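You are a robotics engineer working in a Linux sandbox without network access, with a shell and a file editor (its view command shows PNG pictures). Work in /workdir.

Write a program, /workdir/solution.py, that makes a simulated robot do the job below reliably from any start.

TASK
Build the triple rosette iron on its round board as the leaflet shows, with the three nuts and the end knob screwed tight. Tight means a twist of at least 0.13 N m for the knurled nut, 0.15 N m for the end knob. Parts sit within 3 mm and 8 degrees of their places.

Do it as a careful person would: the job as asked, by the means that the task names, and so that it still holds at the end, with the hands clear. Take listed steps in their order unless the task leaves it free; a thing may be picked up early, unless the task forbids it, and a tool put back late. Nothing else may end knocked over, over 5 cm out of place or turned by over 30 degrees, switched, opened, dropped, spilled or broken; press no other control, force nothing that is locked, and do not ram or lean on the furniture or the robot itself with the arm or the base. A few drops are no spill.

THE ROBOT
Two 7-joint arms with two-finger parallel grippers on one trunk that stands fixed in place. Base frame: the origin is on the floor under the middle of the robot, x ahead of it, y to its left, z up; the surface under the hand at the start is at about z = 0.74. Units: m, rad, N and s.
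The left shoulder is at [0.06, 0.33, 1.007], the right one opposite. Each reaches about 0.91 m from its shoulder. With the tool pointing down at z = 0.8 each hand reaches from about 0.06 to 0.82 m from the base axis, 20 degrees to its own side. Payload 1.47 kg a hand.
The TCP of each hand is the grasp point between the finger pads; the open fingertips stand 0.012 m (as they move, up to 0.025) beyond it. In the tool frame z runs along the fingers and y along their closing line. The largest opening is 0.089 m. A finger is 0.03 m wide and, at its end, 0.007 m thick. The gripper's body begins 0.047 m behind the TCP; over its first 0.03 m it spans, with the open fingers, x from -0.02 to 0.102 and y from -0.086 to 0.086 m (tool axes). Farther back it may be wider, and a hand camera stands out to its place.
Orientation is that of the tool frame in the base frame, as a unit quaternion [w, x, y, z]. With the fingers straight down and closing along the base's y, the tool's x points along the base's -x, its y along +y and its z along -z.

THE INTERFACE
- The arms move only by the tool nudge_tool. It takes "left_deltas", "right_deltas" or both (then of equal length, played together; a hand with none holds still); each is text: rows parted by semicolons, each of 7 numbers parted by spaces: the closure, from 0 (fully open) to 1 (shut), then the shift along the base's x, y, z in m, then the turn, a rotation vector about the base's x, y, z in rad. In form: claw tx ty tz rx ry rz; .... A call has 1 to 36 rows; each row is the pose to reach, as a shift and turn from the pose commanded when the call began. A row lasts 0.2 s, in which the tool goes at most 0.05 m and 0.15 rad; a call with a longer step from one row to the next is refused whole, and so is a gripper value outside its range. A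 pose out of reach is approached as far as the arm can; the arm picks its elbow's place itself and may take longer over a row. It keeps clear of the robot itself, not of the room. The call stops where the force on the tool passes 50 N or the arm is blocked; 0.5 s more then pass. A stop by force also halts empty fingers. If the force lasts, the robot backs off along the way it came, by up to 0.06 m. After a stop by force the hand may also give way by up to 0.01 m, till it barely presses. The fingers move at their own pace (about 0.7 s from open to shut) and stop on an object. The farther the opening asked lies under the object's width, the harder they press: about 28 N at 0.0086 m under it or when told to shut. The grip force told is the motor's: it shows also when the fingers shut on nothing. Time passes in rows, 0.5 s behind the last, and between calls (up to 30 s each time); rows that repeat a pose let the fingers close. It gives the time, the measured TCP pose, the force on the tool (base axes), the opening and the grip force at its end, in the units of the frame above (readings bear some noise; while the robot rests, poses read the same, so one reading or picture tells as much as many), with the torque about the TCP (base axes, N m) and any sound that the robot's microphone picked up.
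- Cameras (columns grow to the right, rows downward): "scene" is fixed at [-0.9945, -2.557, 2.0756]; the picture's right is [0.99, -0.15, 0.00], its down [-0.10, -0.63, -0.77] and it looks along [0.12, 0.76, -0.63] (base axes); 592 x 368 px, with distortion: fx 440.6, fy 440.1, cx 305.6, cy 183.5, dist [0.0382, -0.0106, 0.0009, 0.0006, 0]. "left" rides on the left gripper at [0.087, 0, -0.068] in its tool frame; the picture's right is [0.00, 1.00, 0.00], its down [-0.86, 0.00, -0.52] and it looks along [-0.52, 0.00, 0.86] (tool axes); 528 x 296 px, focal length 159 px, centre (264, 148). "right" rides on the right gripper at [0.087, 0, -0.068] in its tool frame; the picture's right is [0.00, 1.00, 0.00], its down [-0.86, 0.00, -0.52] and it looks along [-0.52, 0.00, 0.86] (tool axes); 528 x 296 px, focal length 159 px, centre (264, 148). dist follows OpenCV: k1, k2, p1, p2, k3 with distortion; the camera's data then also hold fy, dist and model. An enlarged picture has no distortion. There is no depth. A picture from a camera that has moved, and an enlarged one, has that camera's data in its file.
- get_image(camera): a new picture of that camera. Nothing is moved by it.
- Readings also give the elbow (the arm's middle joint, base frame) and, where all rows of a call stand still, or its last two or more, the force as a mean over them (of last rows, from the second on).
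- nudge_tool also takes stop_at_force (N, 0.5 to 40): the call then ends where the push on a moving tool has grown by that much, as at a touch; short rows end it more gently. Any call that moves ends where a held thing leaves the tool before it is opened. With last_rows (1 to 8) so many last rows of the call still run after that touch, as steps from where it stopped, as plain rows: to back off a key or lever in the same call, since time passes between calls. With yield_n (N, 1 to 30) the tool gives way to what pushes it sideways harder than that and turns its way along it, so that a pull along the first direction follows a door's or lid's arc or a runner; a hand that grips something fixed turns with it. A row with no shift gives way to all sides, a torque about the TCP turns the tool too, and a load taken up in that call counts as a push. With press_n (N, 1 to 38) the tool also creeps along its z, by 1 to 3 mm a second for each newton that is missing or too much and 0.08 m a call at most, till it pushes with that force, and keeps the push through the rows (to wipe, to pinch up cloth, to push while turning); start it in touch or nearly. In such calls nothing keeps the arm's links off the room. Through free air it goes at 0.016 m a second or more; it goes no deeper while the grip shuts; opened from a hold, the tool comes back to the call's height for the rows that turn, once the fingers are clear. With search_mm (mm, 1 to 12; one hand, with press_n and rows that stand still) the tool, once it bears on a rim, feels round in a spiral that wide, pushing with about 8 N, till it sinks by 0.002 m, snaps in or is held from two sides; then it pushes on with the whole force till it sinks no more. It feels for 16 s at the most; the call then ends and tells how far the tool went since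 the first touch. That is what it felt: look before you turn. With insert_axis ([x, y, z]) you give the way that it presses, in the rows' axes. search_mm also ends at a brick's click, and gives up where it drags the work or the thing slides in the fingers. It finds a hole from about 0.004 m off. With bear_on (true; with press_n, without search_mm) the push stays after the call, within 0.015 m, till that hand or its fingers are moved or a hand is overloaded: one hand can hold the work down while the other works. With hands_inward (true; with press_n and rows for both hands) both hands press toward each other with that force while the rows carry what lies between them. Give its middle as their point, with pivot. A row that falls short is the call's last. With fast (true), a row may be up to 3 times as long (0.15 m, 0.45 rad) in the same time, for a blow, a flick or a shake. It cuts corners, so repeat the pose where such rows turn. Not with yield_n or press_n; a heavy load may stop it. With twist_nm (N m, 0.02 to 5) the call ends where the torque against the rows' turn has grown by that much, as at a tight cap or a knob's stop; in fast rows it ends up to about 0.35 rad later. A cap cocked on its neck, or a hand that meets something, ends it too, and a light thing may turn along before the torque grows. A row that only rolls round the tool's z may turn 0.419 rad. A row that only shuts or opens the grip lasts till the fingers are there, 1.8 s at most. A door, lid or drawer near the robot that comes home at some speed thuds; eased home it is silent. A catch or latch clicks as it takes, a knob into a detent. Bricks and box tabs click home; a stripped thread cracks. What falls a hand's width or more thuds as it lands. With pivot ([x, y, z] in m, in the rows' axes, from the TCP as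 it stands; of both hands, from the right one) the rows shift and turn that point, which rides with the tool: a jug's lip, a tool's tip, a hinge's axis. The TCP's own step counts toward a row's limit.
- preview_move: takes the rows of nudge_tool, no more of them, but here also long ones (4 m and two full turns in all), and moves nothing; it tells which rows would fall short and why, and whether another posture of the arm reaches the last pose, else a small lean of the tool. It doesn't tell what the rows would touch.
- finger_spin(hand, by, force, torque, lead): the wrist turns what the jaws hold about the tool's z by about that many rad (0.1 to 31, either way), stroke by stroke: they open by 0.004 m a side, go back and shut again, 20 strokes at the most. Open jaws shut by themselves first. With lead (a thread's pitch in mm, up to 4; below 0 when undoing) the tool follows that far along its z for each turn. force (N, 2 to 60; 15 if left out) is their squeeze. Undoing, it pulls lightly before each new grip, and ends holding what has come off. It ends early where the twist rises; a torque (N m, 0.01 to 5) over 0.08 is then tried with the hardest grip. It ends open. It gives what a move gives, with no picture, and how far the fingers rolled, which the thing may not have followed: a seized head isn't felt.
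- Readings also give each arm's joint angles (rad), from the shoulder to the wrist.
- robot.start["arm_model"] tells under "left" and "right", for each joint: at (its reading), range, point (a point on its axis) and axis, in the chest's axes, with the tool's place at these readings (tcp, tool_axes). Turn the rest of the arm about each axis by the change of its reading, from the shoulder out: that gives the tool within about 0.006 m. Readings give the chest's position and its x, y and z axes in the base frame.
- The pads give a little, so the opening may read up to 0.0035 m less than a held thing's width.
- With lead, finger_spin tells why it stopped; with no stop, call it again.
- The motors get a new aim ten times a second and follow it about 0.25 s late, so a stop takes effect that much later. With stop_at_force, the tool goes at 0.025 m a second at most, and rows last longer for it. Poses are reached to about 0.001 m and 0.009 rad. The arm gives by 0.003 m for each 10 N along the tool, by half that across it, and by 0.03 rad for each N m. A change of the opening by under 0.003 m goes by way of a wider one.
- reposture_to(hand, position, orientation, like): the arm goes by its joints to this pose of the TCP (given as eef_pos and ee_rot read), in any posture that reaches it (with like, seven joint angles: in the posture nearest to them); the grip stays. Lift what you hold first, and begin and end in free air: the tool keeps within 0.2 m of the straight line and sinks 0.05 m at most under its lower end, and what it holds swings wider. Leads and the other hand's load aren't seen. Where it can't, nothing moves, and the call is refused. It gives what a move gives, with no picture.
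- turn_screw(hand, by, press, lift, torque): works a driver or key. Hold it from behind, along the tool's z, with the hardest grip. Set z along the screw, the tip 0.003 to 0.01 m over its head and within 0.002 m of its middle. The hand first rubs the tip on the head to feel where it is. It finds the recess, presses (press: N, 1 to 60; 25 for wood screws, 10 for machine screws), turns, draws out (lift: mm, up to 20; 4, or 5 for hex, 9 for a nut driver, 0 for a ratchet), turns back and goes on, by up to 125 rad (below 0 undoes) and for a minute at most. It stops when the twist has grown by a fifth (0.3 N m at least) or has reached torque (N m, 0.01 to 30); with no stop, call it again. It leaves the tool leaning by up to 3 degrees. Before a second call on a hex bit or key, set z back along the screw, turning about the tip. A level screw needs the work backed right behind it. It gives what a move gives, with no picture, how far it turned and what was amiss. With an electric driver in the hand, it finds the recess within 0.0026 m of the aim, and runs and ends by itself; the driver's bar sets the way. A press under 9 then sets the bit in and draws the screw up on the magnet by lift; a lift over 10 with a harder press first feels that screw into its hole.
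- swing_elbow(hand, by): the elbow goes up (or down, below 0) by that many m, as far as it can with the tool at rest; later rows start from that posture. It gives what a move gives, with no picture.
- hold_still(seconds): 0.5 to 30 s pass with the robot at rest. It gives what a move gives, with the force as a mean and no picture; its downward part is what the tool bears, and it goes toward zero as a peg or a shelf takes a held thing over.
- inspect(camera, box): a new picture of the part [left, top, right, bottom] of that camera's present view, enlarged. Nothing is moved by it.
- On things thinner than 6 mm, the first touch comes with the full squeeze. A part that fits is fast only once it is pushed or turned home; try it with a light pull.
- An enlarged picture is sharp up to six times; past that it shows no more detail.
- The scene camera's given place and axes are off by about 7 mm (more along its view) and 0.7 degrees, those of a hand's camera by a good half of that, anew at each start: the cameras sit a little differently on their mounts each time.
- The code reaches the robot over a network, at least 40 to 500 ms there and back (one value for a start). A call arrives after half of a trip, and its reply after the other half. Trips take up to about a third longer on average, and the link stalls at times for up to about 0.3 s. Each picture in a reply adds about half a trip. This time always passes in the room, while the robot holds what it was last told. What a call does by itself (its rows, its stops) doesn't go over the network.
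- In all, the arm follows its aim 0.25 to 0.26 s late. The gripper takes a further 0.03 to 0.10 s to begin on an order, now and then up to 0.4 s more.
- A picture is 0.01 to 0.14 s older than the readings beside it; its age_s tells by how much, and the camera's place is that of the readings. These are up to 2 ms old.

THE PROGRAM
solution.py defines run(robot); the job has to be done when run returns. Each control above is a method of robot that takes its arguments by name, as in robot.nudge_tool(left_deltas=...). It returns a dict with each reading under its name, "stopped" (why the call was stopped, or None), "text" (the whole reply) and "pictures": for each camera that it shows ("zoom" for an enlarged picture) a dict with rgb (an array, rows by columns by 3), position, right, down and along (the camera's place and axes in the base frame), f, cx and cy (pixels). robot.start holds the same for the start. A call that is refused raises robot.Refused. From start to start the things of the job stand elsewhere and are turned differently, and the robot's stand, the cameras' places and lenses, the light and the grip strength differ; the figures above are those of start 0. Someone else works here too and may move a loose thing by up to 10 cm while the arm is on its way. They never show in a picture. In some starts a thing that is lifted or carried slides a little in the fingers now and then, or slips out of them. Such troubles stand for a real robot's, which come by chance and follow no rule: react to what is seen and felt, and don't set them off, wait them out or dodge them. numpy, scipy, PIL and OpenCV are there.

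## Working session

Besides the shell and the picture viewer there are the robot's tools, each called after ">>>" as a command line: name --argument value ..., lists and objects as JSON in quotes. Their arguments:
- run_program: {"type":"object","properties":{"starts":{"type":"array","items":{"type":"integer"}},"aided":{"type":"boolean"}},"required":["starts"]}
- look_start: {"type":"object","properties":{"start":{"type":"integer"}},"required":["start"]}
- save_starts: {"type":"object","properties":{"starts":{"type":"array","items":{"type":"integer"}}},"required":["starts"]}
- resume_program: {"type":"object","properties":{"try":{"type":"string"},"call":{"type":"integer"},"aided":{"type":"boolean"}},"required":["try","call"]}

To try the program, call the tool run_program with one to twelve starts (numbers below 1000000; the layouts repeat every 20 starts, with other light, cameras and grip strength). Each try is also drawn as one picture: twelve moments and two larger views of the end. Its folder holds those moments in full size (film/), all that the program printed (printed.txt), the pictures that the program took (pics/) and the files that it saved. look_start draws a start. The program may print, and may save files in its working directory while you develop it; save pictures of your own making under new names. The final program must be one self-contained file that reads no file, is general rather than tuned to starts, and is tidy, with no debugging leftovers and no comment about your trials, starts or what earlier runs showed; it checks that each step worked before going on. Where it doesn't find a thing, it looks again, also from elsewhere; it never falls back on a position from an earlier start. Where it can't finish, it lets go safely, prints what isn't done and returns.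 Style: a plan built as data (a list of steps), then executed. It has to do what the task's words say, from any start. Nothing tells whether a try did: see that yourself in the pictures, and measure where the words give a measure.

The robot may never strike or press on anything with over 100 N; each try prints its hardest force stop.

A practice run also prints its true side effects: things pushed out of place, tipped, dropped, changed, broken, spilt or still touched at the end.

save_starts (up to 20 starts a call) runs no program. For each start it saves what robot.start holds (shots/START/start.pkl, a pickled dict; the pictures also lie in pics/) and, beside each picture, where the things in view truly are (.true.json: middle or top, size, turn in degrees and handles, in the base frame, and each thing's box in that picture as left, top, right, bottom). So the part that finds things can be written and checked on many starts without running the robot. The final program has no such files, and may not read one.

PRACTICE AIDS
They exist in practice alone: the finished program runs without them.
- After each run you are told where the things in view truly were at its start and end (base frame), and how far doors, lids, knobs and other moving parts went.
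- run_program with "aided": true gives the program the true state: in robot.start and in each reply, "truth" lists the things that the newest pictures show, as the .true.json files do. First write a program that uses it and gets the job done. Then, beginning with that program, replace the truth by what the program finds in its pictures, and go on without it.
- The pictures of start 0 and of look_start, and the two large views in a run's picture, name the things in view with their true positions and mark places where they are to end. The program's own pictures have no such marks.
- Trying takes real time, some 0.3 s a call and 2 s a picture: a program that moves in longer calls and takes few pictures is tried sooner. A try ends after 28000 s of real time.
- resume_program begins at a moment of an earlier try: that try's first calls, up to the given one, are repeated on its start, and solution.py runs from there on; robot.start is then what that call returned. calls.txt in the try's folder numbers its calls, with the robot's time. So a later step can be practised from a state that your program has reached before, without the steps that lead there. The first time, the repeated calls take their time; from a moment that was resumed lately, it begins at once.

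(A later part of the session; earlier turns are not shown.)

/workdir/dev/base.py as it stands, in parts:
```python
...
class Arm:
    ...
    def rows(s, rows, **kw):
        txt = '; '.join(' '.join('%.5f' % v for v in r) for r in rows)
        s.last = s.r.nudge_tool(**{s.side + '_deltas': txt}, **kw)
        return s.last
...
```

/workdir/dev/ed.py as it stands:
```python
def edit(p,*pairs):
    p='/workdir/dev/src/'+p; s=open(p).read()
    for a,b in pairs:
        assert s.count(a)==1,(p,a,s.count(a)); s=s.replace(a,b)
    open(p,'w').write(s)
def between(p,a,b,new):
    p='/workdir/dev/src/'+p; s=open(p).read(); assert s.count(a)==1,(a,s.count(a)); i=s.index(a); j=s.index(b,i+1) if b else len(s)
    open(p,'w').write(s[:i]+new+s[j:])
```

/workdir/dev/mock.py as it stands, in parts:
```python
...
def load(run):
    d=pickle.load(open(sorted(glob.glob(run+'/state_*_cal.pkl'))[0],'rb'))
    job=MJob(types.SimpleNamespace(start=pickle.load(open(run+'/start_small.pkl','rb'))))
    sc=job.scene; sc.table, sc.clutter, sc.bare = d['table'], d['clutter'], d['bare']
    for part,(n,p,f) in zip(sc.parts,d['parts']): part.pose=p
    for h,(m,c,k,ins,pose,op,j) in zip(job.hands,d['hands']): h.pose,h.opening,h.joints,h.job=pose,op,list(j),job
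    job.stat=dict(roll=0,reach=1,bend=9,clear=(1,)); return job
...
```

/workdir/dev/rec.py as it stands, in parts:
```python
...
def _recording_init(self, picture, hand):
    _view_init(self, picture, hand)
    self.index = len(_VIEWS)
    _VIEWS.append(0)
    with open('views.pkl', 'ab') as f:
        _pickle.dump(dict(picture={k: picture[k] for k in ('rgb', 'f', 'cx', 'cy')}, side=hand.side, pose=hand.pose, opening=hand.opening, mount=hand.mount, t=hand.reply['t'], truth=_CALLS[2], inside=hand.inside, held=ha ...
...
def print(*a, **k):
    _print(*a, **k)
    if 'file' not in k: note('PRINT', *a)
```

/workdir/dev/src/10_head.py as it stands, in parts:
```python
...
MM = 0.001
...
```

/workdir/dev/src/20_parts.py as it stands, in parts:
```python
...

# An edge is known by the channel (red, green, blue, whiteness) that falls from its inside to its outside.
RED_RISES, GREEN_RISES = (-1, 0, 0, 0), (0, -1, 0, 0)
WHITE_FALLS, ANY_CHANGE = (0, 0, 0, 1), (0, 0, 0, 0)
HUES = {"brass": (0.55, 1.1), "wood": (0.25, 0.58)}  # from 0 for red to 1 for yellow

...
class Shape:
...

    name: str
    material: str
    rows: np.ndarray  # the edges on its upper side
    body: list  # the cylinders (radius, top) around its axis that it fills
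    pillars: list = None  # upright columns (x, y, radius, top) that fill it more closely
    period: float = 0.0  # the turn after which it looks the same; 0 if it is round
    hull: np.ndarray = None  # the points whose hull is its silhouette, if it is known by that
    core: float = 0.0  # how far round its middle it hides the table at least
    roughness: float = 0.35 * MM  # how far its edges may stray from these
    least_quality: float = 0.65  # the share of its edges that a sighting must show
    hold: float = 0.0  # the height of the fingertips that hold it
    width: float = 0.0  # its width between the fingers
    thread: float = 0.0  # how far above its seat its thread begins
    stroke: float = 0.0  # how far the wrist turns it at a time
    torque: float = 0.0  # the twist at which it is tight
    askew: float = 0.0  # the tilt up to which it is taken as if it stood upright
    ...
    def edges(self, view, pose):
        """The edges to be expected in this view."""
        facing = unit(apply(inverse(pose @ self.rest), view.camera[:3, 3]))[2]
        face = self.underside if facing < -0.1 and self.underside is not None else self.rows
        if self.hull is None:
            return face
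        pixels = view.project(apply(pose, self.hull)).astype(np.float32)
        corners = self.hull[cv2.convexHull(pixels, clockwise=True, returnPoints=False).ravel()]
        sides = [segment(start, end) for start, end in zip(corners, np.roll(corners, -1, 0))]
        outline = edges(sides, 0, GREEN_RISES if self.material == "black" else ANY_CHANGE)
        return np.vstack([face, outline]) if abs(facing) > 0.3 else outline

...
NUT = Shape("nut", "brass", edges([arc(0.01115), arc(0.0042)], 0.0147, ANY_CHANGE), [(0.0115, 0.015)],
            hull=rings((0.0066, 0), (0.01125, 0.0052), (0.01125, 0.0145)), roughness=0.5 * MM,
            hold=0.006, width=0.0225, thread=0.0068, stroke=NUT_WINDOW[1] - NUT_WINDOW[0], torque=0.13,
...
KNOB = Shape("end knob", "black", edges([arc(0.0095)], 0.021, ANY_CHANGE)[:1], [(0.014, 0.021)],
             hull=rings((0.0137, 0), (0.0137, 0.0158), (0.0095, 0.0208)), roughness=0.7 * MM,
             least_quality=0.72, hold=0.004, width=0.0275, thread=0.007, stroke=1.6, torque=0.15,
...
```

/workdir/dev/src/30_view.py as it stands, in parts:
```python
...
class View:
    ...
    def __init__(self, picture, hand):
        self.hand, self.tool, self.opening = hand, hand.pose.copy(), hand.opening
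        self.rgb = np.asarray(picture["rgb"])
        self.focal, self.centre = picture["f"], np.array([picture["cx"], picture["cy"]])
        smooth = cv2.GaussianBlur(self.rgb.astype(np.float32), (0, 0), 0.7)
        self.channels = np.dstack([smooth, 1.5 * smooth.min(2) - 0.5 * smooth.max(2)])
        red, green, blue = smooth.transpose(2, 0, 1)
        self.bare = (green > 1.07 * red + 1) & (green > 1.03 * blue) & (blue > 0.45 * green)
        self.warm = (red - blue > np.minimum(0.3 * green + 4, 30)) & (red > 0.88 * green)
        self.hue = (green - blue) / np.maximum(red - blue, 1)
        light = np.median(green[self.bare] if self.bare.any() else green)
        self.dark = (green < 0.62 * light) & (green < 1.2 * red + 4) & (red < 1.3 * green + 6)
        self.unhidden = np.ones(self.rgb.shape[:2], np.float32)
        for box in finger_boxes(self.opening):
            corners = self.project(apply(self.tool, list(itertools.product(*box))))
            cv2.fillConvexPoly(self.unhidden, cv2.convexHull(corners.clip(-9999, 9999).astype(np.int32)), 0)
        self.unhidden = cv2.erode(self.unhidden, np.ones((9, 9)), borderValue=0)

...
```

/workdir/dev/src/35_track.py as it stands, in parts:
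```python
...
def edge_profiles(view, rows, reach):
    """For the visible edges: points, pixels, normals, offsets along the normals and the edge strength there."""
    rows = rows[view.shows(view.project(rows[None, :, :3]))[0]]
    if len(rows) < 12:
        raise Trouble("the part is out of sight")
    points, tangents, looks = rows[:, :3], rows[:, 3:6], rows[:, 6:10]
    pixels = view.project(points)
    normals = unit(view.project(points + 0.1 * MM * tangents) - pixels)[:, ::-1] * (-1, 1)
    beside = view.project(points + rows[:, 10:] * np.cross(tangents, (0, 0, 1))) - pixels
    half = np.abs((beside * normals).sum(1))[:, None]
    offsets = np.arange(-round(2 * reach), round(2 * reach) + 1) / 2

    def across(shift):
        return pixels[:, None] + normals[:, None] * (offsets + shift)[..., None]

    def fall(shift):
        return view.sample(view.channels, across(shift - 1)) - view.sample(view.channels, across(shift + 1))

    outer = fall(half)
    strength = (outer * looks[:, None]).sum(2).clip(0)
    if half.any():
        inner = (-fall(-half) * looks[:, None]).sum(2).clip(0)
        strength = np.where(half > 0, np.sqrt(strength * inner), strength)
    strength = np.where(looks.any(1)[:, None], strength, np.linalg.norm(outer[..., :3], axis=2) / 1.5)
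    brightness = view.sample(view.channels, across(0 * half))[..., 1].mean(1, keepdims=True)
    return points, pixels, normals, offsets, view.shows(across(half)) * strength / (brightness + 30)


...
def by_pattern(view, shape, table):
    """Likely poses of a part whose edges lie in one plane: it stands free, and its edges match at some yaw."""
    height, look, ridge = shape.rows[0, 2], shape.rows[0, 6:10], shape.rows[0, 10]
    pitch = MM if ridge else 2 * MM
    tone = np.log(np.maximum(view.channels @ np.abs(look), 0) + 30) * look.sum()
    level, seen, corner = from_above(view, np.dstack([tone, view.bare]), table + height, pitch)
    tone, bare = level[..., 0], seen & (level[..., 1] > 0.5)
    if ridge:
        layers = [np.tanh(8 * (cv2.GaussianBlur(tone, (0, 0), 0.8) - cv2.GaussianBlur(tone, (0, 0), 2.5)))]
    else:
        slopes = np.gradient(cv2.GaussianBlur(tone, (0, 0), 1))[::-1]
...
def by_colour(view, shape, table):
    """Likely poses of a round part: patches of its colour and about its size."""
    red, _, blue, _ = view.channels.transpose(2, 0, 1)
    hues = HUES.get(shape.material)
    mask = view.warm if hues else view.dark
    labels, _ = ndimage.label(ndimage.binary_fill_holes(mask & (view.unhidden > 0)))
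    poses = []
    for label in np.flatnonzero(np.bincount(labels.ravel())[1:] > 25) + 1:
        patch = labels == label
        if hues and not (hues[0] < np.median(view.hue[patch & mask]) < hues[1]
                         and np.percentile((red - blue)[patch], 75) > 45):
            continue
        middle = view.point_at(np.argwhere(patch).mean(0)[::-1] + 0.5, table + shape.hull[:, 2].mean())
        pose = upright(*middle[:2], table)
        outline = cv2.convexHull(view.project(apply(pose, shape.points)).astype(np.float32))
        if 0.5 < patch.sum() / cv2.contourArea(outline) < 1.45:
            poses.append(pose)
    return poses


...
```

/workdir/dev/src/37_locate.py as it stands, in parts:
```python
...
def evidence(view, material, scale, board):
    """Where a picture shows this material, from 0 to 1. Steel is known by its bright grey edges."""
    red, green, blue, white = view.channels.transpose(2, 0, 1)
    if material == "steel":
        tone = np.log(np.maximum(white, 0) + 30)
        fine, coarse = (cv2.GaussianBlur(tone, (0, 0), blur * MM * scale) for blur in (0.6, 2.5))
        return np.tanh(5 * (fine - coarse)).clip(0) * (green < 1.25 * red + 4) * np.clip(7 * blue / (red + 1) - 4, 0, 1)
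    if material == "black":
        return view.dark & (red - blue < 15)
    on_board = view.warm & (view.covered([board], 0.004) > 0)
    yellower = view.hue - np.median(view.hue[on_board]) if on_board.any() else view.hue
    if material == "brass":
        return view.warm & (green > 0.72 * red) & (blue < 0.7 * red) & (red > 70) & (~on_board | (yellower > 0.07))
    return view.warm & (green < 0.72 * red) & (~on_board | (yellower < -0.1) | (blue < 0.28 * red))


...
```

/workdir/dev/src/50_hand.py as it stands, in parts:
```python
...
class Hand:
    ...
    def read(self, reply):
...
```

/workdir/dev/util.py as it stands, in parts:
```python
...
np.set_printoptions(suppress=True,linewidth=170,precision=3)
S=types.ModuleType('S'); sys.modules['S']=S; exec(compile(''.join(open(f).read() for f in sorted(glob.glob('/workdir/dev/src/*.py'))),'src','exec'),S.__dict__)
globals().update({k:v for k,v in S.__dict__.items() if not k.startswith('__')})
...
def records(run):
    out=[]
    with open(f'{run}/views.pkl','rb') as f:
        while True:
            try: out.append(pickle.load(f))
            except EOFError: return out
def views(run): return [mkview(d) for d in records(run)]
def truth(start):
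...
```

```bash
cd /workdir/dev; python - <<'E'
s=open('rec.py').read()
s=s.replace("with open('views.pkl', 'ab') as f:","with open(f'views{self.index // 70 or \"\"}.pkl', 'ab') as f:")
open('rec.py','w').write(s)
s=open('util.py').read()
s=s.replace('''    with open(f'{run}/views.pkl','rb') as f:
        while True:
            try: out.append(pickle.load(f))
            except EOFError: return out
''','''    for name in sorted(glob.glob(f'{run}/views*.pkl')):
        with open(name,'rb') as f:
            while True:
                try: out.append(pickle.load(f))
                except EOFError: break
    return out
''').replace("glob.glob('/workdir/dev/src/*.py')","glob.glob('/workdir/dev/%s/*.py'%os.environ.get('SRC','src'))")
open('util.py','w').write(s)
from ed import *
edit('20_parts.py',('''# An edge is known by the channel (red, green, blue, whiteness) that falls from its inside to its outside.
RED_RISES, GREEN_RISES = (-1, 0, 0, 0), (0, -1, 0, 0)
WHITE_FALLS, ANY_CHANGE = (0, 0, 0, 1), (0, 0, 0, 0)
''','''# An edge is known by the channel (red, green, blue, whiteness, warmth) that falls from its inside to its outside.
RED_RISES, GREEN_RISES = (-1, 0, 0, 0, 0), (0, -1, 0, 0, 0)
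WHITE_FALLS, WARMTH_FALLS, ANY_CHANGE = (0, 0, 0, 1, 0), (0, 0, 0, 0, 1), (0, 0, 0, 0, 0)
'''),
('''    core: float''','''    outline: tuple = ANY_CHANGE  # the look of that silhouette
    core: float'''),
('''GREEN_RISES if self.material == "black" else ANY_CHANGE)''','self.outline)'),
('''(0.01125, 0.0145)), roughness=0.5 * MM,''','''(0.01125, 0.0145)), outline=WARMTH_FALLS, roughness=0.5 * MM,'''),
('''(0.0095, 0.0208)), roughness=0.7 * MM,''','''(0.0095, 0.0208)), outline=GREEN_RISES, roughness=0.7 * MM,'''))
edit('30_view.py',('''        self.channels = np.dstack([smooth, 1.5 * smooth.min(2) - 0.5 * smooth.max(2)])
        red, green, blue = smooth.transpose(2, 0, 1)
''','''        red, green, blue = smooth.transpose(2, 0, 1)
        self.channels = np.dstack([smooth, 1.5 * smooth.min(2) - 0.5 * smooth.max(2),
                                   np.clip(130 * (red - blue) / (red + blue + 20), 10, 75)])
'''))
edit('35_track.py',('rows[:, 6:10]\n','rows[:, 6:-1]\n'),('rows[:, 10:]','rows[:, -1:]'),('shape.rows[0, 6:10], shape.rows[0, 10]','shape.rows[0, 6:-1], shape.rows[0, -1]'),
 ('red, _, blue, _ = view.channels','red, _, blue, *_ = view.channels'))
edit('37_locate.py',('red, green, blue, white = view','red, green, blue, white, _ = view'))
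E
grep -h -A1 "found again" ../runs/029_start1{54,60,63,66,71}/log.txt ../runs/028*/log.txt | head -30; grep -c CHECK ../runs/033_start31[345]/log.txt
```

```text
[76 150s] found again 30 nut 3.1416 [ 0.3593 -0.1216  0.7402] 0.0
[76 150s] CHECK nut 180 [(180, [0.359, -0.121, 0.747])]
--
[107 220s] found again 37 nut 1.5708 [ 0.7767 -0.356   0.7402] 0.0386
[107 220s] CHECK nut 90 [(90, [0.774, -0.356, 0.751])]
--
[73 160s] found again 30 nut 0.0 [0.6053 0.1825 0.7399] 0.0
[73 160s] CHECK nut 0 [(0, [0.605, 0.183, 0.747])]
--
[100 236s] found again 37 nut 3.1416 [0.4107 0.0299 0.7399] -0.0
[100 236s] CHECK nut 180 [(180, [0.41, 0.031, 0.747])]
--
[132 324s] found again 44 nut 1.5708 [ 0.8108 -0.4477  0.7399] -1.0425
[132 324s] CHECK nut 90 [(90, [0.809, -0.446, 0.751])]
--
[72 172s] found again 30 nut 3.1416 [0.4794 0.2692 0.7402] 0.0
[72 172s] CHECK nut 180 [(180, [0.479, 0.269, 0.747])]
--
[102 252s] found again 37 nut 0.0 [0.8552 0.2861 0.7402] 0.0
[102 252s] CHECK nut 0 [(0, [0.855, 0.286, 0.747])]
--
[125 318s] found again 44 nut 1.5708 [ 0.7263 -0.3115  0.7402] 2.6384
[125 318s] CHECK nut 90 [(90, [0.728, -0.313, 0.751])]
--
[76 154s] found again 31 nut 3.1416 [0.4943 0.0739 0.7401] 0.0
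[76 154s] CHECK nut 180 [(180, [0.494, 0.074, 0.747])]
--
[74 145s] found again 30 nut 0.0 [ 0.3876 -0.3539  0.7401] 0.0
[74 145s] CHECK nut 0 [(0, [0.387, -0.354, 0.747])]
--
../runs/033_start313/log.txt:3
../runs/033_start314/log.txt:2
../runs/033_start315/log.txt:2
```

```bash
cd /workdir/dev; cat margins.py; grep -h "nut\|held" ../runs/025_start140/log.txt | grep -v play | cut -c1-170 | head -30; ls ../runs/025_start140 ../runs/031_start200
```

```text
from util import *
import pickle,sys,time
shapes=[s for s in dict.fromkeys(KIT) if s.name.split()[-1] in sys.argv[1].split(',')]
for run in sorted(glob.glob('../runs/02[23]_*')):
    n=int(run.split('start')[1]); d=pickle.load(open(sorted(glob.glob(run+'/state_*_cal.pkl'))[0],'rb'))
    V=views(run)[:12]; out=[]
    for s in shapes:
        T=[p for nm,p,_ in d['parts'] if nm==s.name]; best=[0]*len(T); cnt=[0]*len(T); false=(0,None)
        for i,v in enumerate(V):
            for q,po in sightings(v,s,.74):
                k=np.argmin([apart(po,t) for t in T])
                if apart(po,T[k])<0.02: best[k]=max(best[k],q); cnt[k]+=q>s.least_quality
                elif q>false[0]:
                    near=min(d['parts'],key=lambda p:apart(p[1],po))
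                    false=(q,near[0][:6] if apart(near[1],po)<0.06 else str(po[:2,3].round(2)))
        out.append(f"{s.name.split()[-1] if 'mould' not in s.name else s.name[:5]} {' '.join(f'{b:.2f}/{c}' for b,c in zip(best,cnt))}"+(f" F{false[0]:.2f}{false[1]}" if false[0] else ''))
    print(n,' | '.join(out),flush=True)
[47 116s] grasp nut right 3.1416 0.0
[51 132s] measure 24 nut 0.9141 [ 0.483  -0.2944  0.7401] -0.0 0.383
[53 134s] measure 25 nut 0.9531 [ 0.483  -0.2943  0.7401] -0.0 0.1299
[61 148s] measure 26 nut 0.9886 [ 0.4827 -0.2932  0.7401] -0.0 1.1524
[67 162s] DROP nut h 0.18 v 0.06 view 27 (np.float64(0.073), [0.431, -0.344, 0.75], 'tilt', 49, 170.0)
[73 174s] grasp nut left 1.5708 0.0
[77 186s] measure 31 nut 0.9452 [0.5992 0.1516 0.7401] -0.0 0.3391
[79 189s] measure 32 nut 0.9745 [0.5987 0.1515 0.7401] -0.0 0.5135
[87 203s] measure 33 nut 0.9989 [0.5979 0.1521 0.7401] -0.0 0.9632
[93 218s] DROP nut h 0.08 v 0.12 view 34 (np.float64(0.033), [0.568, 0.166, 0.747], 'tilt', 0, 0.0)
[99 231s] grasp nut right 4.1888 0.0
[103 245s] measure 38 nut 0.9375 [0.4107 0.0366 0.7401] 0.0 0.2592
[105 247s] measure 39 nut 0.9609 [0.4106 0.0367 0.7401] 0.0 0.2098
[109 255s] measure 40 nut 0.9881 [0.4091 0.0368 0.7401] 0.0 1.5326
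[115 269s] DROP nut h 0.04 v 0.2 view 41 (np.float64(0.225), [0.185, 0.019, 0.053], 'tilt', 0, -56.0)
../runs/025_start140:
calls.txt
film.png
log.txt
printed.txt
solution.py
start_small.pkl
texts.txt
views.pkl

../runs/031_start200:
calls.txt
film.png
log.txt
printed.txt
solution.py
start_small.pkl
state_0025_next1.pkl
state_0050_next2.pkl
state_0070_next3.pkl
state_0096_next4.pkl
texts.txt
views.pkl
```

```bash
cd /workdir/dev; awk '{n=substr($1,2)+0} n>=670 && n<=732' ../runs/034_start322/log.txt | cut -c1-200 | grep -v "^\[.*trace"; cat tx.py; python tx.py ../runs/034_start322 left 686-712
```

```text
[670 1616s] LOST wooden grip [ 0.5477 -0.0818  0.9393] 0.0187 None
[670 1616s] TROUBLE slide the wooden grip down the rod: the wooden grip is not where it was
[679 1632s] locate 202 wooden grip 0.5637 0.99 [ 0.4357 -0.1902  0.7526] [ 0.4677 -0.2058  0.7644]
[685 1651s] locate 205 wooden grip 0.9536 1.54 [ 0.4964 -0.2334  0.7518] [ 0.4686 -0.1962  0.772 ]
[685 1651s] found again 205 wooden grip 1.5708 [ 0.4644 -0.2093  0.7404]
[685 1651s] CHECK wooden grip 90 [(88, [0.464, -0.209, 0.753])] r 0.2045 z 0.0
[685 1651s] grasp wooden grip left 2.4964 -0.0 0.0279
[689 1671s] measure 208 wooden grip 0.9542 [ 0.4644 -0.2094  0.7404] 2.4965 0.0326
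[691 1674s] measure 209 wooden grip 0.7522 [ 0.4649 -0.2095  0.7404] 2.4952 0.4742
[698 1688s] grip 0.0276 27.6 [ 0.9198  0.6873 -0.6413]
[699 1688s] measure 210 wooden grip 0.6094 [ 0.4659 -0.2087  0.7404] 2.4917 1.274
[699 1688s] set aside wooden grip [0.57   0.21   0.7404]
[702 1700s] stopped stopped in row 6 (left hand): the force on the tool changed by as much as was asked; the commanded pose now lies on the row's line, as far along as th
[702 1700s] TROUBLE slide the wooden grip down the rod: the wooden grip does not reach the table
[702 1700s] set aside wooden grip [0.39   0.18   0.7404]
[704 1707s] stopped stopped in row 6 (left hand): the force on the tool changed by as much as was asked; the commanded pose now lies on the row's line, as far along as th
[704 1707s] TROUBLE slide the wooden grip down the rod: the wooden grip does not reach the table
[704 1707s] set aside wooden grip [0.54   0.24   0.7404]
[706 1714s] stopped stopped in row 5 (left hand): the force on the tool changed by as much as was asked; the commanded pose now lies on the row's line, as far along as th
[706 1714s] TROUBLE slide the wooden grip down the rod: the wooden grip does not reach the table
[706 1714s] set aside wooden grip [0.54   0.24   0.7404]
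[708 1722s] stopped stopped in row 6 (left hand): the force on the tool changed by as much as was asked; the commanded pose now lies on the row's line, as far along as th
[708 1722s] TROUBLE slide the wooden grip down the rod: the wooden grip does not reach the table
[708 1722s] set aside wooden grip [0.57   0.24   0.7404]
[710 1727s] stopped stopped in row 6 (left hand): the force on the tool changed by as much as was asked; the commanded pose now lies on the row's line, as far along as th
[710 1727s] TROUBLE slide the wooden grip down the rod: the wooden grip does not reach the table
[710 1727s] set aside wooden grip [0.36   0.18   0.7404]
[711 1733s] LOST wooden grip [0.3606 0.1799 0.7654] 0.0186 stopped in row 20 (left hand): the held thing left the tool; the commanded pose is now the measured one
[711 1733s] TROUBLE slide the wooden grip down the rod: the wooden grip is not where it was
[720 1751s] locate 211 wooden grip 0.6196 1.11 [0.3359 0.2135 0.7508] [0.3726 0.1959 0.7644]
[726 1769s] locate 214 wooden grip 0.9731 1.61 [0.4059 0.1818 0.7556] [0.3691 0.2002 0.7688]
[726 1769s] found again 214 wooden grip 1.5708 [0.3696 0.1985 0.7404]
[726 1769s] CHECK wooden grip 90 [(92, [0.37, 0.198, 0.753])] r 0.2786 z 0.0
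[726 1769s] grasp wooden grip right -0.4315 -0.44 0.0279
[730 1790s] measure 217 wooden grip 0.6916 [0.3684 0.1993 0.7404] 2.7002 1.4112
[732 1793s] measure 218 wooden grip 0.5773 [0.3676 0.1995 0.7404] 2.704 0.9054
import sys,re
t=open(sys.argv[1]+'/texts.txt').read(); side=sys.argv[2]
C={int(m.split()[0]):m for m in re.split(r'^#',t,flags=re.M)[1:]}
for a in sys.argv[3:]:
    lo,hi=(a.split('-')*2)[:2]
    for i in range(int(lo),int(hi)+1):
        m=C[i]
        if side+'_eef_pos' not in m or (side+'_deltas' not in m and 'reposture' not in m): continue
        g=lambda k:re.search(side+'_'+k+r': (\[.*?\])',m).group(1)
        extra=[l for l in m.split('\n')[1:] if 'reach' in l or 'blocked' in l or 'limit' in l]
        print(i,g('eef_pos'),g('joint angles'),g('elbow'),' '.join(extra)[:330])
687 [0.4645, -0.2095, 0.8342] [0.667, 0.906, 0.442, 1.148, -0.379, 1.164, 0.459] [0.2518, 0.1547, 1.15] 
688 [0.4644, -0.2095, 0.8342] [0.667, 0.906, 0.442, 1.148, -0.379, 1.164, 0.459] [0.2518, 0.1547, 1.15] 
690 [0.4642, -0.2091, 0.8045] [0.668, 0.939, 0.429, 1.176, -0.389, 1.105, 0.466] [0.253, 0.1495, 1.1438] 
692 [0.4646, -0.2105, 0.8054] [0.667, 0.941, 0.429, 1.173, -0.386, 1.101, 0.469] [0.253, 0.1495, 1.1438] 
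693 [0.4655, -0.2095, 0.8052] [0.665, 0.939, 0.429, 1.175, -0.386, 1.101, 0.468] [0.2529, 0.1485, 1.1432] 
694 [0.4647, -0.2089, 0.8038] [0.67, 0.944, 0.428, 1.169, -0.389, 1.11, 0.463] [0.2527, 0.147, 1.1402] 
695 [0.4645, -0.2088, 0.8052] [0.663, 0.941, 0.433, 1.173, -0.379, 1.107, 0.463] [0.2545, 0.1481, 1.1391] 
696 [0.4652, -0.2102, 0.8047] [0.668, 0.941, 0.428, 1.171, -0.386, 1.101, 0.468] [0.2582, 0.15, 1.1404] 
697 [0.4658, -0.2086, 0.7679] [0.675, 0.997, 0.408, 1.178, -0.401, 1.045, 0.468] [0.258, 0.1404, 1.1286] 
698 [0.4658, -0.2088, 0.768] [0.675, 0.997, 0.408, 1.178, -0.401, 1.045, 0.466] [0.258, 0.1404, 1.1286] 
700 [0.5648, 0.1952, 0.795] [0.094, 0.424, 0.175, 2.021, -0.115, 0.709, 0.827] [0.2257, 0.303, 1.2533] 
701 [0.5685, 0.2088, 0.7955] [0.082, 0.422, 0.161, 2.019, -0.108, 0.71, 0.836] [0.2276, 0.3071, 1.2536] 
702 [0.5697, 0.2109, 0.779] [0.084, 0.459, 0.152, 2.019, -0.117, 0.674, 0.838] [0.2368, 0.31, 1.248] 
703 [0.3901, 0.1807, 0.793] [0.042, -0.003, 0.382, 2.63, 0.003, 0.52, 0.0] [0.1082, 0.305, 1.3016] 
704 [0.3897, 0.1776, 0.7788] [0.045, 0.047, 0.38, 2.632, -0.038, 0.471, 0.04] [0.123, 0.3079, 1.297] 
705 [0.5395, 0.2416, 0.7917] [-0.12, 0.344, 0.305, 2.175, -0.171, 0.639, -0.728] [0.2092, 0.3325, 1.2656] 
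706 [0.5401, 0.2412, 0.7796] [-0.112, 0.374, 0.295, 2.173, -0.187, 0.611, -0.716] [0.2144, 0.3319, 1.2583] 
707 [0.5401, 0.2398, 0.7939] [0.284, 0.332, -0.099, 2.164, 0.049, 0.651, 1.525] [0.1996, 0.2922, 1.266] 
708 [0.5394, 0.2389, 0.7798] [0.284, 0.363, -0.096, 2.168, 0.054, 0.616, 1.522] [0.2089, 0.2914, 1.2603] 
709 [0.5705, 0.2398, 0.7937] [0.15, 0.408, 0.028, 2.044, -0.023, 0.691, 0.782] [0.2238, 0.3051, 1.2581] 
710 [0.5705, 0.2404, 0.7796] [0.15, 0.436, 0.026, 2.047, -0.024, 0.658, 0.782] [0.2286, 0.3029, 1.2504] 
711 [0.3606, 0.1796, 0.793] [0.218, -0.084, 0.255, 2.719, 0.026, 0.508, -0.016] [0.0833, 0.308, 1.3025] 
712 [0.3603, 0.1806, 0.9616] [0.243, -0.459, 0.201, 2.485, 0.089, 1.114, -0.082] [-0.0216, 0.3426, 1.2921] 
```

```bash
cd /workdir/dev; awk '{n=substr($1,2)+0} n>=575' ../runs/034_start324/log.txt | cut -c1-200 | grep -v "^\[.*trace"; python tx.py ../runs/034_start324 left 570-604 | cut -c1-420
```

```text
[577 1493s] locate 180 wooden grip 0.9701 1.62 [0.3667 0.0471 0.7555] [0.3907 0.0781 0.7509]
[577 1493s] found again 180 wooden grip 1.5708 [0.392  0.0781 0.7401]
[577 1493s] CHECK wooden grip 90 [(88, [0.392, 0.078, 0.753])] r 0.1562 z 0.0
[577 1493s] grasp wooden grip left 0.8859 0.73 0.0279
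[581 1511s] measure 183 wooden grip 0.9667 [0.3918 0.0782 0.7401] 0.8772 0.262
[583 1514s] measure 184 wooden grip 0.959 [0.3921 0.0779 0.7401] 0.8777 0.4334
[586 1521s] grip 0.0278 26.8 [-0.6285 -0.1984 -0.007 ]
[587 1521s] measure 185 wooden grip 0.9296 [0.3918 0.0781 0.7401] 0.8776 0.3552
[587 1521s] tip -0.8
[589 1527s] stopped stopped in row 5 (left hand): the force on the tool changed by as much as was asked; the commanded pose now lies on the row's line, as far along as th
[591 1530s] TROUBLE slide the wooden grip down the rod: the left hand falls short
[592 1532s] TROUBLE slide the wooden grip down the rod: the left hand falls short
[593 1533s] TROUBLE slide the wooden grip down the rod: the left hand falls short
[594 1534s] TROUBLE slide the wooden grip down the rod: the left hand falls short
[595 1535s] TROUBLE slide the wooden grip down the rod: the left hand falls short
[596 1536s] TROUBLE slide the wooden grip down the rod: the left hand falls short
[597 1537s] TROUBLE slide the wooden grip down the rod: the left hand falls short
[598 1538s] TROUBLE slide the wooden grip down the rod: the left hand falls short
[598 1538s] GAVEUP it went wrong too often
[598 1538s] UNWIND left [2.948, -0.883, -1.635, 2.161, -1.323, 1.902, -0.421]
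[600 1540s] unwound [0.381  0.0663 0.8722] [3.047, -0.508, -1.873, 2.187, -1.114, 1.573, -0.522]
[601 1541s] UNWIND left [3.047, -0.506, -1.873, 2.187, -1.114, 1.573, -0.522]
[603 1543s] unwound [0.3811 0.0663 0.8723] [3.047, -0.506, -1.873, 2.187, -1.114, 1.573, -0.522]
570 [0.5136, 0.0712, 1.0196] [2.466, -0.635, -1.464, 1.84, -0.988, 1.463, 1.717] [0.2263, 0.3946, 1.2429] 
572 [0.3918, 0.0872, 0.8307] [2.197, -1.307, -1.473, 2.389, -1.281, 1.304, -0.257] [0.2647, 0.5267, 1.0881] 
574 [0.384, 0.0835, 0.8316] [2.192, -1.154, -1.466, 2.473, -1.34, 1.203, 0.84] [0.256, 0.5162, 1.1298] 
576 [0.3817, 0.0759, 0.8316] [2.328, -0.955, -1.499, 2.409, -1.239, 1.211, 1.883] [0.2594, 0.4655, 1.1816] 
578 [0.3947, 0.0806, 0.8264] [2.101, -1.655, -1.583, 2.21, -0.983, 1.283, -1.171] [0.252, 0.5553, 0.9844] 
580 [0.3947, 0.0808, 0.8265] [2.627, -0.384, -2.267, 2.265, 0.492, 0.941, -2.255] [0.205, 0.3657, 1.265] 
582 [0.3946, 0.0813, 0.7984] [2.676, -0.464, -2.318, 2.265, 0.456, 0.876, -2.269] [0.2251, 0.3704, 1.2495] 
584 [0.3946, 0.0814, 0.7984] [2.676, -0.464, -2.318, 2.265, 0.456, 0.876, -2.269] [0.2251, 0.3704, 1.2495] 
585 [0.3939, 0.0809, 0.7704] [2.67, -0.564, -2.316, 2.271, 0.389, 0.789, -2.25] [0.2433, 0.3829, 1.2385] 
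586 [0.3941, 0.0809, 0.7706] [2.67, -0.564, -2.316, 2.271, 0.389, 0.789, -2.25] [0.2433, 0.3829, 1.2385] 
588 [0.3819, 0.0646, 0.7934] [3.061, -0.962, -1.845, 2.169, -1.426, 1.799, -0.323] [0.309, 0.2993, 1.1645] 
589 [0.3818, 0.0652, 0.785] [3.058, -1.019, -1.838, 2.166, -1.466, 1.834, -0.309] [0.3204, 0.3033, 1.1504] 
590 [0.3817, 0.0652, 0.785] [3.058, -1.018, -1.838, 2.166, -1.466, 1.834, -0.309] [0.3204, 0.3033, 1.1504] 
591 [0.3816, 0.0661, 0.8728] [2.946, -0.883, -1.635, 2.161, -1.323, 1.902, -0.421] [0.2971, 0.3208, 1.1883] left hand out of reach, approached as far as the arm can: row 5 (row 5: the arm would meet the other arm; short by 0.022 m and 0.0 rad)
592 [0.3816, 0.0661, 0.8727] [2.948, -0.883, -1.635, 2.161, -1.323, 1.902, -0.421] [0.2971, 0.3208, 1.1883] left hand out of reach, approached as far as the arm can: row 1 (row 1: the arm would meet the other arm; short by 0.022 m and 0.0 rad)
593 [0.3816, 0.0661, 0.8727] [2.948, -0.883, -1.635, 2.161, -1.323, 1.902, -0.421] [0.2971, 0.3208, 1.1883] left hand out of reach, approached as far as the arm can: row 1 (row 1: the arm would meet the other arm; short by 0.023 m and 0.0 rad)
594 [0.3816, 0.0661, 0.8727] [2.948, -0.883, -1.635, 2.161, -1.323, 1.902, -0.421] [0.2971, 0.3208, 1.1883] left hand out of reach, approached as far as the arm can: row 1 (row 1: the arm would meet the other arm; short by 0.022 m and 0.0 rad)
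595 [0.3815, 0.0661, 0.8727] [2.948, -0.883, -1.635, 2.161, -1.323, 1.902, -0.421] [0.2971, 0.3208, 1.1883] left hand out of reach, approached as far as the arm can: row 1 (row 1: the arm would meet the other arm; short by 0.022 m and 0.0 rad)
596 [0.3815, 0.0661, 0.8727] [2.948, -0.883, -1.635, 2.161, -1.323, 1.902, -0.421] [0.2971, 0.3208, 1.1883] left hand out of reach, approached as far as the arm can: row 1 (row 1: the arm would meet the other arm; short by 0.022 m and 0.0 rad)
597 [0.3816, 0.0661, 0.8727] [2.948, -0.883, -1.635, 2.161, -1.323, 1.902, -0.421] [0.2971, 0.3208, 1.1883] left hand out of reach, approached as far as the arm can: row 1 (row 1: the arm would meet the other arm; short by 0.022 m and 0.0 rad)
598 [0.3816, 0.0661, 0.8727] [2.948, -0.883, -1.635, 2.161, -1.323, 1.902, -0.421] [0.2971, 0.3208, 1.1883] left hand out of reach, approached as far as the arm can: row 1 (row 1: the arm would meet the other arm; short by 0.022 m and 0.0 rad)
600 [0.381, 0.0663, 0.8722] [3.047, -0.508, -1.873, 2.187, -1.114, 1.573, -0.522] [0.2211, 0.2941, 1.2557] left hand out of reach, approached as far as the arm can: row 1 (row 1: the arm would meet the other arm; short by 0.017 m and 0.0 rad)
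601 [0.3811, 0.0663, 0.8723] [3.047, -0.506, -1.873, 2.187, -1.114, 1.573, -0.522] [0.2211, 0.2941, 1.2557] left hand out of reach, approached as far as the arm can: row 1 (row 1: the arm would meet the other arm; short by 0.013 m and 0.0 rad)
603 [0.3811, 0.0663, 0.8723] [3.047, -0.506, -1.873, 2.187, -1.114, 1.573, -0.522] [0.2211, 0.2941, 1.2557] left hand out of reach, approached as far as the arm can: row 1 (row 1: the arm would meet the other arm; short by 0.018 m and 0.0 rad)
604 [0.3811, 0.0663, 0.8723] [3.047, -0.506, -1.873, 2.187, -1.114, 1.573, -0.522] [0.2211, 0.2941, 1.2557] left hand out of reach, approached as far as the arm can: row 1 (row 1: the arm would meet the other arm; short by 0.013 m and 0.0 rad)
```

```bash
cd /workdir/dev; grep -A22 "^#591 " ../runs/034_start324/texts.txt | grep right_; python - <<'E'
import re,glob,collections
import numpy as np
why=collections.Counter()
for f in sorted(glob.glob('/workdir/runs/03[1-4]*/texts.txt')):
    t=open(f).read()
    for m in re.findall(r'\(rows? [\d, to-]+: (.*?);',t): why[(m,f.split('/')[-2][-3:])]+=1
    el=[]
    for m in re.split(r'^#',t,flags=re.M)[1:]:
        for side,s in(('left',1),('right',-1)):
            if side+'_eef_pos' not in m: continue
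            g=lambda k:np.array(eval(re.search(side+'_'+k+r': (\[.*?\])',m).group(1)))
            if np.abs(g('eef_pos')-(0.28,0.48*s,1.1)).max()<0.01: e=g('elbow'); el.append((round(e[1]*s,2),round(e[0],2),round(e[2],2),side[0]))
    print(f.split('/')[-2],sorted(set(el))[:3])
print(why)
E
```

```text
right_eef_pos: [0.2807, -0.4801, 1.0997]
right_ee_rot: [0.002, 0.706, 0.708, -0.002]
right_ft_force: [0.5, 0.3, -0.8]
right_torque: [-0.05, -0.02, 0.02]
right_width: 0.0326
right_grip_force: 0.2
right_joint angles: [0.726, 1.433, -2.553, 2.143, 0.777, 2.232, 2.93]
right_elbow: [0.292, -0.163, 1.0915]
031_start200 [(np.float64(0.11), np.float64(0.14), np.float64(1.2), 'r'), (np.float64(0.12), np.float64(0.12), np.float64(1.21), 'r'), (np.float64(0.16), np.float64(0.02), np.float64(1.25), 'r')]
031_start201 [(np.float64(0.25), np.float64(-0.07), np.float64(1.26), 'r'), (np.float64(0.31), np.float64(-0.1), np.float64(1.26), 'l'), (np.float64(0.31), np.float64(-0.1), np.float64(1.26), 'r')]
031_start202 [(np.float64(0.32), np.float64(-0.1), np.float64(1.26), 'l'), (np.float64(0.33), np.float64(-0.11), np.float64(1.26), 'l'), (np.float64(0.33), np.float64(-0.1), np.float64(1.25), 'l')]
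031_start203 [(np.float64(0.23), np.float64(-0.05), np.float64(1.26), 'r'), (np.float64(0.29), np.float64(-0.09), np.float64(1.26), 'r'), (np.float64(0.31), np.float64(-0.1), np.float64(1.26), 'l')]
031_start204 [(np.float64(0.23), np.float64(-0.05), np.float64(1.27), 'l'), (np.float64(0.28), np.float64(-0.08), np.float64(1.26), 'l'), (np.float64(0.28), np.float64(-0.08), np.float64(1.27), 'l')]
031_start205 [(np.float64(0.2), np.float64(-0.03), np.float64(1.26), 'r'), (np.float64(0.21), np.float64(-0.04), np.float64(1.26), 'r'), (np.float64(0.21), np.float64(-0.03), np.float64(1.26), 'r')]
031_start207 [(np.float64(0.16), np.float64(0.29), np.float64(1.09), 'l'), (np.float64(0.25), np.float64(-0.07), np.float64(1.26), 'l'), (np.float64(0.27), np.float64(-0.08), np.float64(1.26), 'l')]
031_start208 [(np.float64(0.12), np.float64(0.11), np.float64(1.21), 'r'), (np.float64(0.12), np.float64(0.12), np.float64(1.21), 'r'), (np.float64(0.17), np.float64(0.01), np.float64(1.25), 'r')]
031_start211 [(np.float64(0.24), np.float64(-0.06), np.float64(1.26), 'l'), (np.float64(0.27), np.float64(-0.08), np.float64(1.26), 'l'), (np.float64(0.3), np.float64(-0.1), np.float64(1.26), 'l')]
031_start217 [(np.float64(0.32), np.float64(-0.11), np.float64(1.26), 'l'), (np.float64(0.32), np.float64(-0.1), np.float64(1.26), 'l'), (np.float64(0.37), np.float64(-0.12), np.float64(1.25), 'r')]
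032_start300 [(np.float64(0.13), np.float64(0.08), np.float64(1.22), 'r'), (np.float64(0.15), np.float64(0.02), np.float64(1.24), 'r'), (np.float64(0.16), np.float64(0.02), np.float64(1.25), 'r')]
032_start301 [(np.float64(0.16), np.float64(0.02), np.float64(1.25), 'r'), (np.float64(0.24), np.float64(-0.06), np.float64(1.26), 'r'), (np.float64(0.28), np.float64(-0.08), np.float64(1.26), 'r')]
032_start302 [(np.float64(0.15), np.float64(0.02), np.float64(1.24), 'r'), (np.float64(0.16), np.float64(0.02), np.float64(1.24), 'r'), (np.float64(0.16), np.float64(0.02), np.float64(1.25), 'r')]
032_start303 [(np.float64(0.13), np.float64(0.08), np.float64(1.22), 'r'), (np.float64(0.14), np.float64(0.05), np.float64(1.24), 'r'), (np.float64(0.14), np.float64(0.06), np.float64(1.24), 'r')]
032_start304 [(np.float64(0.23), np.float64(-0.06), np.float64(1.26), 'r'), (np.float64(0.23), np.float64(-0.06), np.float64(1.27), 'r'), (np.float64(0.23), np.float64(-0.05), np.float64(1.27), 'r')]
032_start305 [(np.float64(0.23), np.float64(-0.05), np.float64(1.26), 'r'), (np.float64(0.3), np.float64(-0.1), np.float64(1.26), 'r'), (np.float64(0.31), np.float64(-0.1), np.float64(1.26), 'l')]
032_start306 [(np.float64(0.16), np.float64(0.01), np.float64(1.25), 'r'), (np.float64(0.17), np.float64(0.01), np.float64(1.25), 'r'), (np.float64(0.18), np.float64(-0.01), np.float64(1.26), 'r')]
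032_start307 [(np.float64(0.3), np.float64(-0.1), np.float64(1.26), 'r'), (np.float64(0.3), np.float64(-0.09), np.float64(1.26), 'r'), (np.float64(0.32), np.float64(-0.11), np.float64(1.26), 'r')]
032_start308 [(np.float64(0.11), np.float64(0.13), np.float64(1.2), 'r'), (np.float64(0.11), np.float64(0.14), np.float64(1.2), 'r'), (np.float64(0.15), np.float64(0.03), np.float64(1.24), 'r')]
032_start309 [(np.float64(0.15), np.float64(0.02), np.float64(1.24), 'r'), (np.float64(0.16), np.float64(0.02), np.float64(1.25), 'r'), (np.float64(0.36), np.float64(-0.12), np.float64(1.25), 'l')]
032_start310 [(np.float64(0.12), np.float64(0.09), np.float64(1.22), 'r'), (np.float64(0.14), np.float64(0.05), np.float64(1.24), 'r'), (np.float64(0.15), np.float64(0.03), np.float64(1.24), 'r')]
032_start311 [(np.float64(0.13), np.float64(0.08), np.float64(1.23), 'r'), (np.float64(0.17), np.float64(-0.01), np.float64(1.25), 'r'), (np.float64(0.17), np.float64(-0.0), np.float64(1.25), 'r')]
033_start312 [(np.float64(0.22), np.float64(-0.05), np.float64(1.26), 'r'), (np.float64(0.23), np.float64(-0.05), np.float64(1.26), 'r'), (np.float64(0.24), np.float64(-0.07), np.float64(1.27), 'l')]
033_start313 [(np.float64(0.31), np.float64(-0.1), np.float64(1.26), 'l'), (np.float64(0.38), np.float64(-0.12), np.float64(1.24), 'r'), (np.float64(0.43), np.float64(-0.12), np.float64(1.22), 'l')]
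033_start314 [(np.float64(0.38), np.float64(-0.12), np.float64(1.24), 'l'), (np.float64(0.41), np.float64(-0.12), np.float64(1.23), 'l'), (np.float64(0.45), np.float64(-0.12), np.float64(1.21), 'r')]
033_start315 [(np.float64(0.3), np.float64(-0.1), np.float64(1.26), 'r'), (np.float64(0.32), np.float64(-0.1), np.float64(1.26), 'l'), (np.float64(0.37), np.float64(-0.12), np.float64(1.24), 'r')]
033_start316 [(np.float64(0.11), np.float64(0.1), np.float64(1.21), 'l'), (np.float64(0.12), np.float64(0.1), np.float64(1.21), 'l'), (np.float64(0.12), np.float64(0.11), np.float64(1.21), 'l')]
033_start317 [(np.float64(0.25), np.float64(-0.07), np.float64(1.26), 'r'), (np.float64(0.25), np.float64(-0.07), np.float64(1.27), 'r'), (np.float64(0.25), np.float64(-0.06), np.float64(1.26), 'r')]
033_start318 [(np.float64(0.11), np.float64(0.13), np.float64(1.2), 'r'), (np.float64(0.11), np.float64(0.14), np.float64(1.2), 'r'), (np.float64(0.12), np.float64(0.13), np.float64(1.2), 'r')]
033_start319 [(np.float64(0.16), np.float64(0.01), np.float64(1.25), 'r'), (np.float64(0.19), np.float64(-0.02), np.float64(1.26), 'r'), (np.float64(0.33), np.float64(-0.11), np.float64(1.26), 'r')]
034_start320 [(np.float64(0.13), np.float64(0.08), np.float64(1.23), 'r'), (np.float64(0.14), np.float64(0.04), np.float64(1.24), 'r'), (np.float64(0.14), np.float64(0.05), np.float64(1.24), 'r')]
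034_start321 [(np.float64(0.32), np.float64(-0.1), np.float64(1.25), 'r'), (np.float64(0.34), np.float64(-0.11), np.float64(1.25), 'l'), (np.float64(0.35), np.float64(-0.11), np.float64(1.25), 'r')]
034_start322 [(np.float64(0.18), np.float64(-0.01), np.float64(1.25), 'l'), (np.float64(0.18), np.float64(-0.01), np.float64(1.26), 'l'), (np.float64(0.18), np.float64(-0.0), np.float64(1.25), 'r')]
034_start323 [(np.float64(0.17), np.float64(-0.0), np.float64(1.25), 'l'), (np.float64(0.18), np.float64(-0.01), np.float64(1.25), 'l'), (np.float64(0.18), np.float64(-0.01), np.float64(1.26), 'l')]
034_start324 [(np.float64(0.13), np.float64(0.06), np.float64(1.23), 'r'), (np.float64(0.16), np.float64(0.01), np.float64(1.25), 'r'), (np.float64(0.16), np.float64(0.02), np.float64(1.25), 'r')]
034_start325 [(np.float64(0.13), np.float64(0.08), np.float64(1.23), 'r'), (np.float64(0.17), np.float64(0.01), np.float64(1.25), 'r'), (np.float64(0.31), np.float64(-0.1), np.float64(1.26), 'l')]
034_start326 [(np.float64(0.11), np.float64(0.13), np.float64(1.2), 'r'), (np.float64(0.12), np.float64(0.09), np.float64(1.22), 'r'), (np.float64(0.16), np.float64(0.01), np.float64(1.25), 'r')]
034_start327 [(np.float64(0.3), np.float64(-0.1), np.float64(1.26), 'l'), (np.float64(0.31), np.float64(-0.1), np.float64(1.26), 'l'), (np.float64(0.31), np.float64(-0.1), np.float64(1.26), 'r')]
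Counter({('the arm would meet the other arm', '324'): 12, ('joint 1 at its end (1 is at the shoulder)', '318'): 3, ('joint 1 at its end (1 is at the shoulder)', '203'): 1, ("the arm would meet the robot's body", '207'): 1, ('joint 1 at its end (1 is at the shoulder)', '312'): 1})
```

```bash
cd /workdir/dev; grep -h "locate\|DROP" ../runs/034_start321/log.txt | head -4 | cut -c1-160;  grep -h "locate\|DROP\|trace" ../runs/034_start326/log.txt | cut -c1-160; grep -h "locate\|DROP\|trace" ../runs/034_start327/log.txt | head -30| cut -c1-160
```

```text
[92 172s] DROP
[102 196s] locate 35 flower mould 0.8126 2.44 [ 0.5036 -0.0706  0.7696] [ 0.5076 -0.0692  0.7638]
[110 221s] locate 38 flower mould 0.5145 2.44 [ 0.5031 -0.0705  0.768 ] [ 0.5084 -0.0728  0.7639]
[110 221s] locate 35 flower mould 0.1602 1.05 [0.5473 0.2001 0.7708] [0.5436 0.2068 0.7958]
[69 127s] trace [0.7457 0.2946 0.7606] 0.0812
[69 127s] locate 29 heart mould 0.8927 0.01 [0.7474 0.2929 0.7417] [0.7457 0.2946 0.7606]
[75 147s] locate 32 heart mould 0.8188 0.01 [0.7478 0.2931 0.7407] [0.748  0.2929 0.7485]
[135 250s] DROP
[145 270s] trace [0.7992 0.1137 0.7766] 0.0233
[145 270s] locate 50 clover mould 0.0 0.0 [0. 0. 0.] [0.7992 0.1137 0.7766]
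[145 270s] trace [0.6432 0.3537 0.8006] 0.0194
[145 270s] locate 50 clover mould 0.0 0.0 [0. 0. 0.] [0.6432 0.3537 0.8006]
[145 270s] trace [0.7992 0.1657 0.7846] 0.0159
[145 270s] locate 50 clover mould 0.0285 1.81 [0.816  0.1616 0.7739] [0.7992 0.1657 0.7846]
[145 270s] trace [0.6952 0.3617 0.7806] 0.0106
[145 270s] locate 50 clover mould 0.2727 1.07 [0.6797 0.3597 0.756 ] [0.6952 0.3617 0.7806]
[145 270s] trace [0.7552 0.1417 0.8566] 0.0078
[145 270s] locate 50 clover mould 0.0 0.0 [0. 0. 0.] [0.7552 0.1417 0.8566]
[145 270s] trace [0.5952 0.3697 0.7566] 0.0077
[145 270s] locate 50 clover mould 0.1565 1.85 [0.6102 0.3808 0.772 ] [0.5952 0.3697 0.7566]
[167 303s] trace [ 0.782  -0.036   0.7846] 0.0408
[167 303s] locate 53 clover mould 0.1419 1.47 [ 0.7753 -0.0337  0.7745] [ 0.782  -0.036   0.7846]
[167 303s] trace [ 0.77   -0.176   0.7806] 0.0346
[167 303s] locate 53 clover mould 0.0711 0.7 [ 0.7624 -0.1738  0.7548] [ 0.77   -0.176   0.7806]
[167 303s] trace [ 0.63   -0.484   0.7806] 0.0283
[167 303s] locate 53 clover mould 0.4378 1.3 [ 0.6072 -0.4936  0.7649] [ 0.63   -0.484   0.7806]
[167 303s] trace [ 0.506  -0.26    0.7806] 0.0282
[167 303s] locate 53 clover mould 0.1774 1.14 [ 0.5023 -0.24    0.7738] [ 0.506  -0.26    0.7806]
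[167 303s] trace [0.798  0.104  0.7686] 0.0279
[167 303s] locate 53 clover mould 0.0 0.0 [0. 0. 0.] [0.798  0.104  0.7686]
[167 303s] trace [ 0.446  -0.004   0.7686] 0.0211
[167 303s] locate 53 clover mould 0.1131 1.1 [ 0.4536 -0.0239  0.7721] [ 0.446  -0.004   0.7686]
[190 356s] trace [ 0.782  -0.032   0.7886] 0.0515
[190 356s] locate 67 clover mould 0.2772 0.97 [ 0.7707 -0.0186  0.7729] [ 0.782  -0.032   0.7886]
[190 356s] trace [ 0.45   -0.004   0.7846] 0.0408
[190 356s] locate 67 clover mould 0.1491 0.91 [ 0.4487 -0.0156  0.7783] [ 0.45   -0.004   0.7846]
[190 356s] trace [ 0.77   -0.152   0.7806] 0.033
[190 356s] locate 67 clover mould 0.1342 1.42 [ 0.7697 -0.1422  0.7669] [ 0.77   -0.152   0.7806]
[190 356s] trace [0.798  0.092  0.7686] 0.0274
[190 356s] locate 67 clover mould 0.0 0.0 [0. 0. 0.] [0.798  0.092  0.7686]
[190 356s] trace [ 0.63   -0.488   0.7606] 0.0262
[190 356s] locate 67 clover mould 0.4424 1.3 [ 0.6085 -0.5027  0.7593] [ 0.63   -0.488   0.7606]
[190 356s] trace [ 0.506  -0.264   0.7726] 0.025
[190 356s] locate 67 clover mould 0.1364 1.42 [ 0.5161 -0.2462  0.786 ] [ 0.506  -0.264   0.7726]
[65 125s] DROP
[75 144s] trace [0.5238 0.2699 0.7761] 0.02
[75 144s] locate 29 heart mould 0.0756 1.65 [0.5276 0.2665 0.7605] [0.5238 0.2699 0.7761]
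[75 144s] trace [0.5878 0.2659 0.7801] 0.0169
[75 144s] locate 29 heart mould 0.123 1.81 [0.5768 0.299  0.7646] [0.5878 0.2659 0.7801]
[75 144s] trace [0.6398 0.2699 0.7801] 0.0116
[75 144s] locate 29 heart mould 0.1031 1.76 [0.6226 0.2873 0.7685] [0.6398 0.2699 0.7801]
[75 144s] trace [0.6918 0.2699 0.7761] 0.0083
[75 144s] locate 29 heart mould 0.3179 1.78 [0.6748 0.3003 0.7606] [0.6918 0.2699 0.7761]
[75 144s] trace [0.4718 0.2699 0.7881] 0.0083
[75 144s] locate 29 heart mould 0.3507 1.35 [0.4866 0.2648 0.7687] [0.4718 0.2699 0.7881]
[75 144s] trace [0.8078 0.2699 0.7761] 0.0078
[75 144s] locate 29 heart mould 0.1128 1.66 [0.812  0.2656 0.7654] [0.8078 0.2699 0.7761]
[97 193s] trace [ 0.644  -0.144   0.7921] 0.0409
[97 193s] locate 32 heart mould 0.3822 2.08 [ 0.6533 -0.1404  0.7767] [ 0.644  -0.144   0.7921]
[97 193s] trace [ 0.648  -0.292   0.7921] 0.0326
[97 193s] locate 32 heart mould 0.2523 1.24 [ 0.634  -0.2906  0.7738] [ 0.648  -0.292   0.7921]
[97 193s] trace [ 0.22   -0.216   0.7641] 0.0249
[97 193s] locate 32 heart mould 0.0 0.0 [0. 0. 0.] [ 0.22   -0.216   0.7641]
[97 193s] trace [ 0.216  -0.164   0.7601] 0.0211
[97 193s] locate 32 heart mould 0.0 0.0 [0. 0. 0.] [ 0.216  -0.164   0.7601]
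[97 193s] trace [ 0.636  -0.016   0.7881] 0.0208
[97 193s] locate 32 heart mould 0.1936 0.91 [ 0.618  -0.0148  0.7686] [ 0.636  -0.016   0.7881]
[97 193s] trace [ 0.216  -0.408   0.7601] 0.0206
[97 193s] locate 32 heart mould 0.0 0.0 [0. 0. 0.] [ 0.216  -0.408   0.7601]
[120 251s] trace [ 0.644  -0.144   0.7881] 0.0376
[120 251s] locate 46 heart mould 0.3257 1.26 [ 0.6354 -0.1574  0.7676] [ 0.644  -0.144   0.7881]
[120 251s] trace [ 0.648  -0.292   0.7921] 0.0279
[120 251s] locate 46 heart mould 0.1752 1.0 [ 0.6337 -0.2817  0.7687] [ 0.648  -0.292   0.7921]
[120 251s] trace [ 0.636  -0.016   0.7921] 0.0243
```

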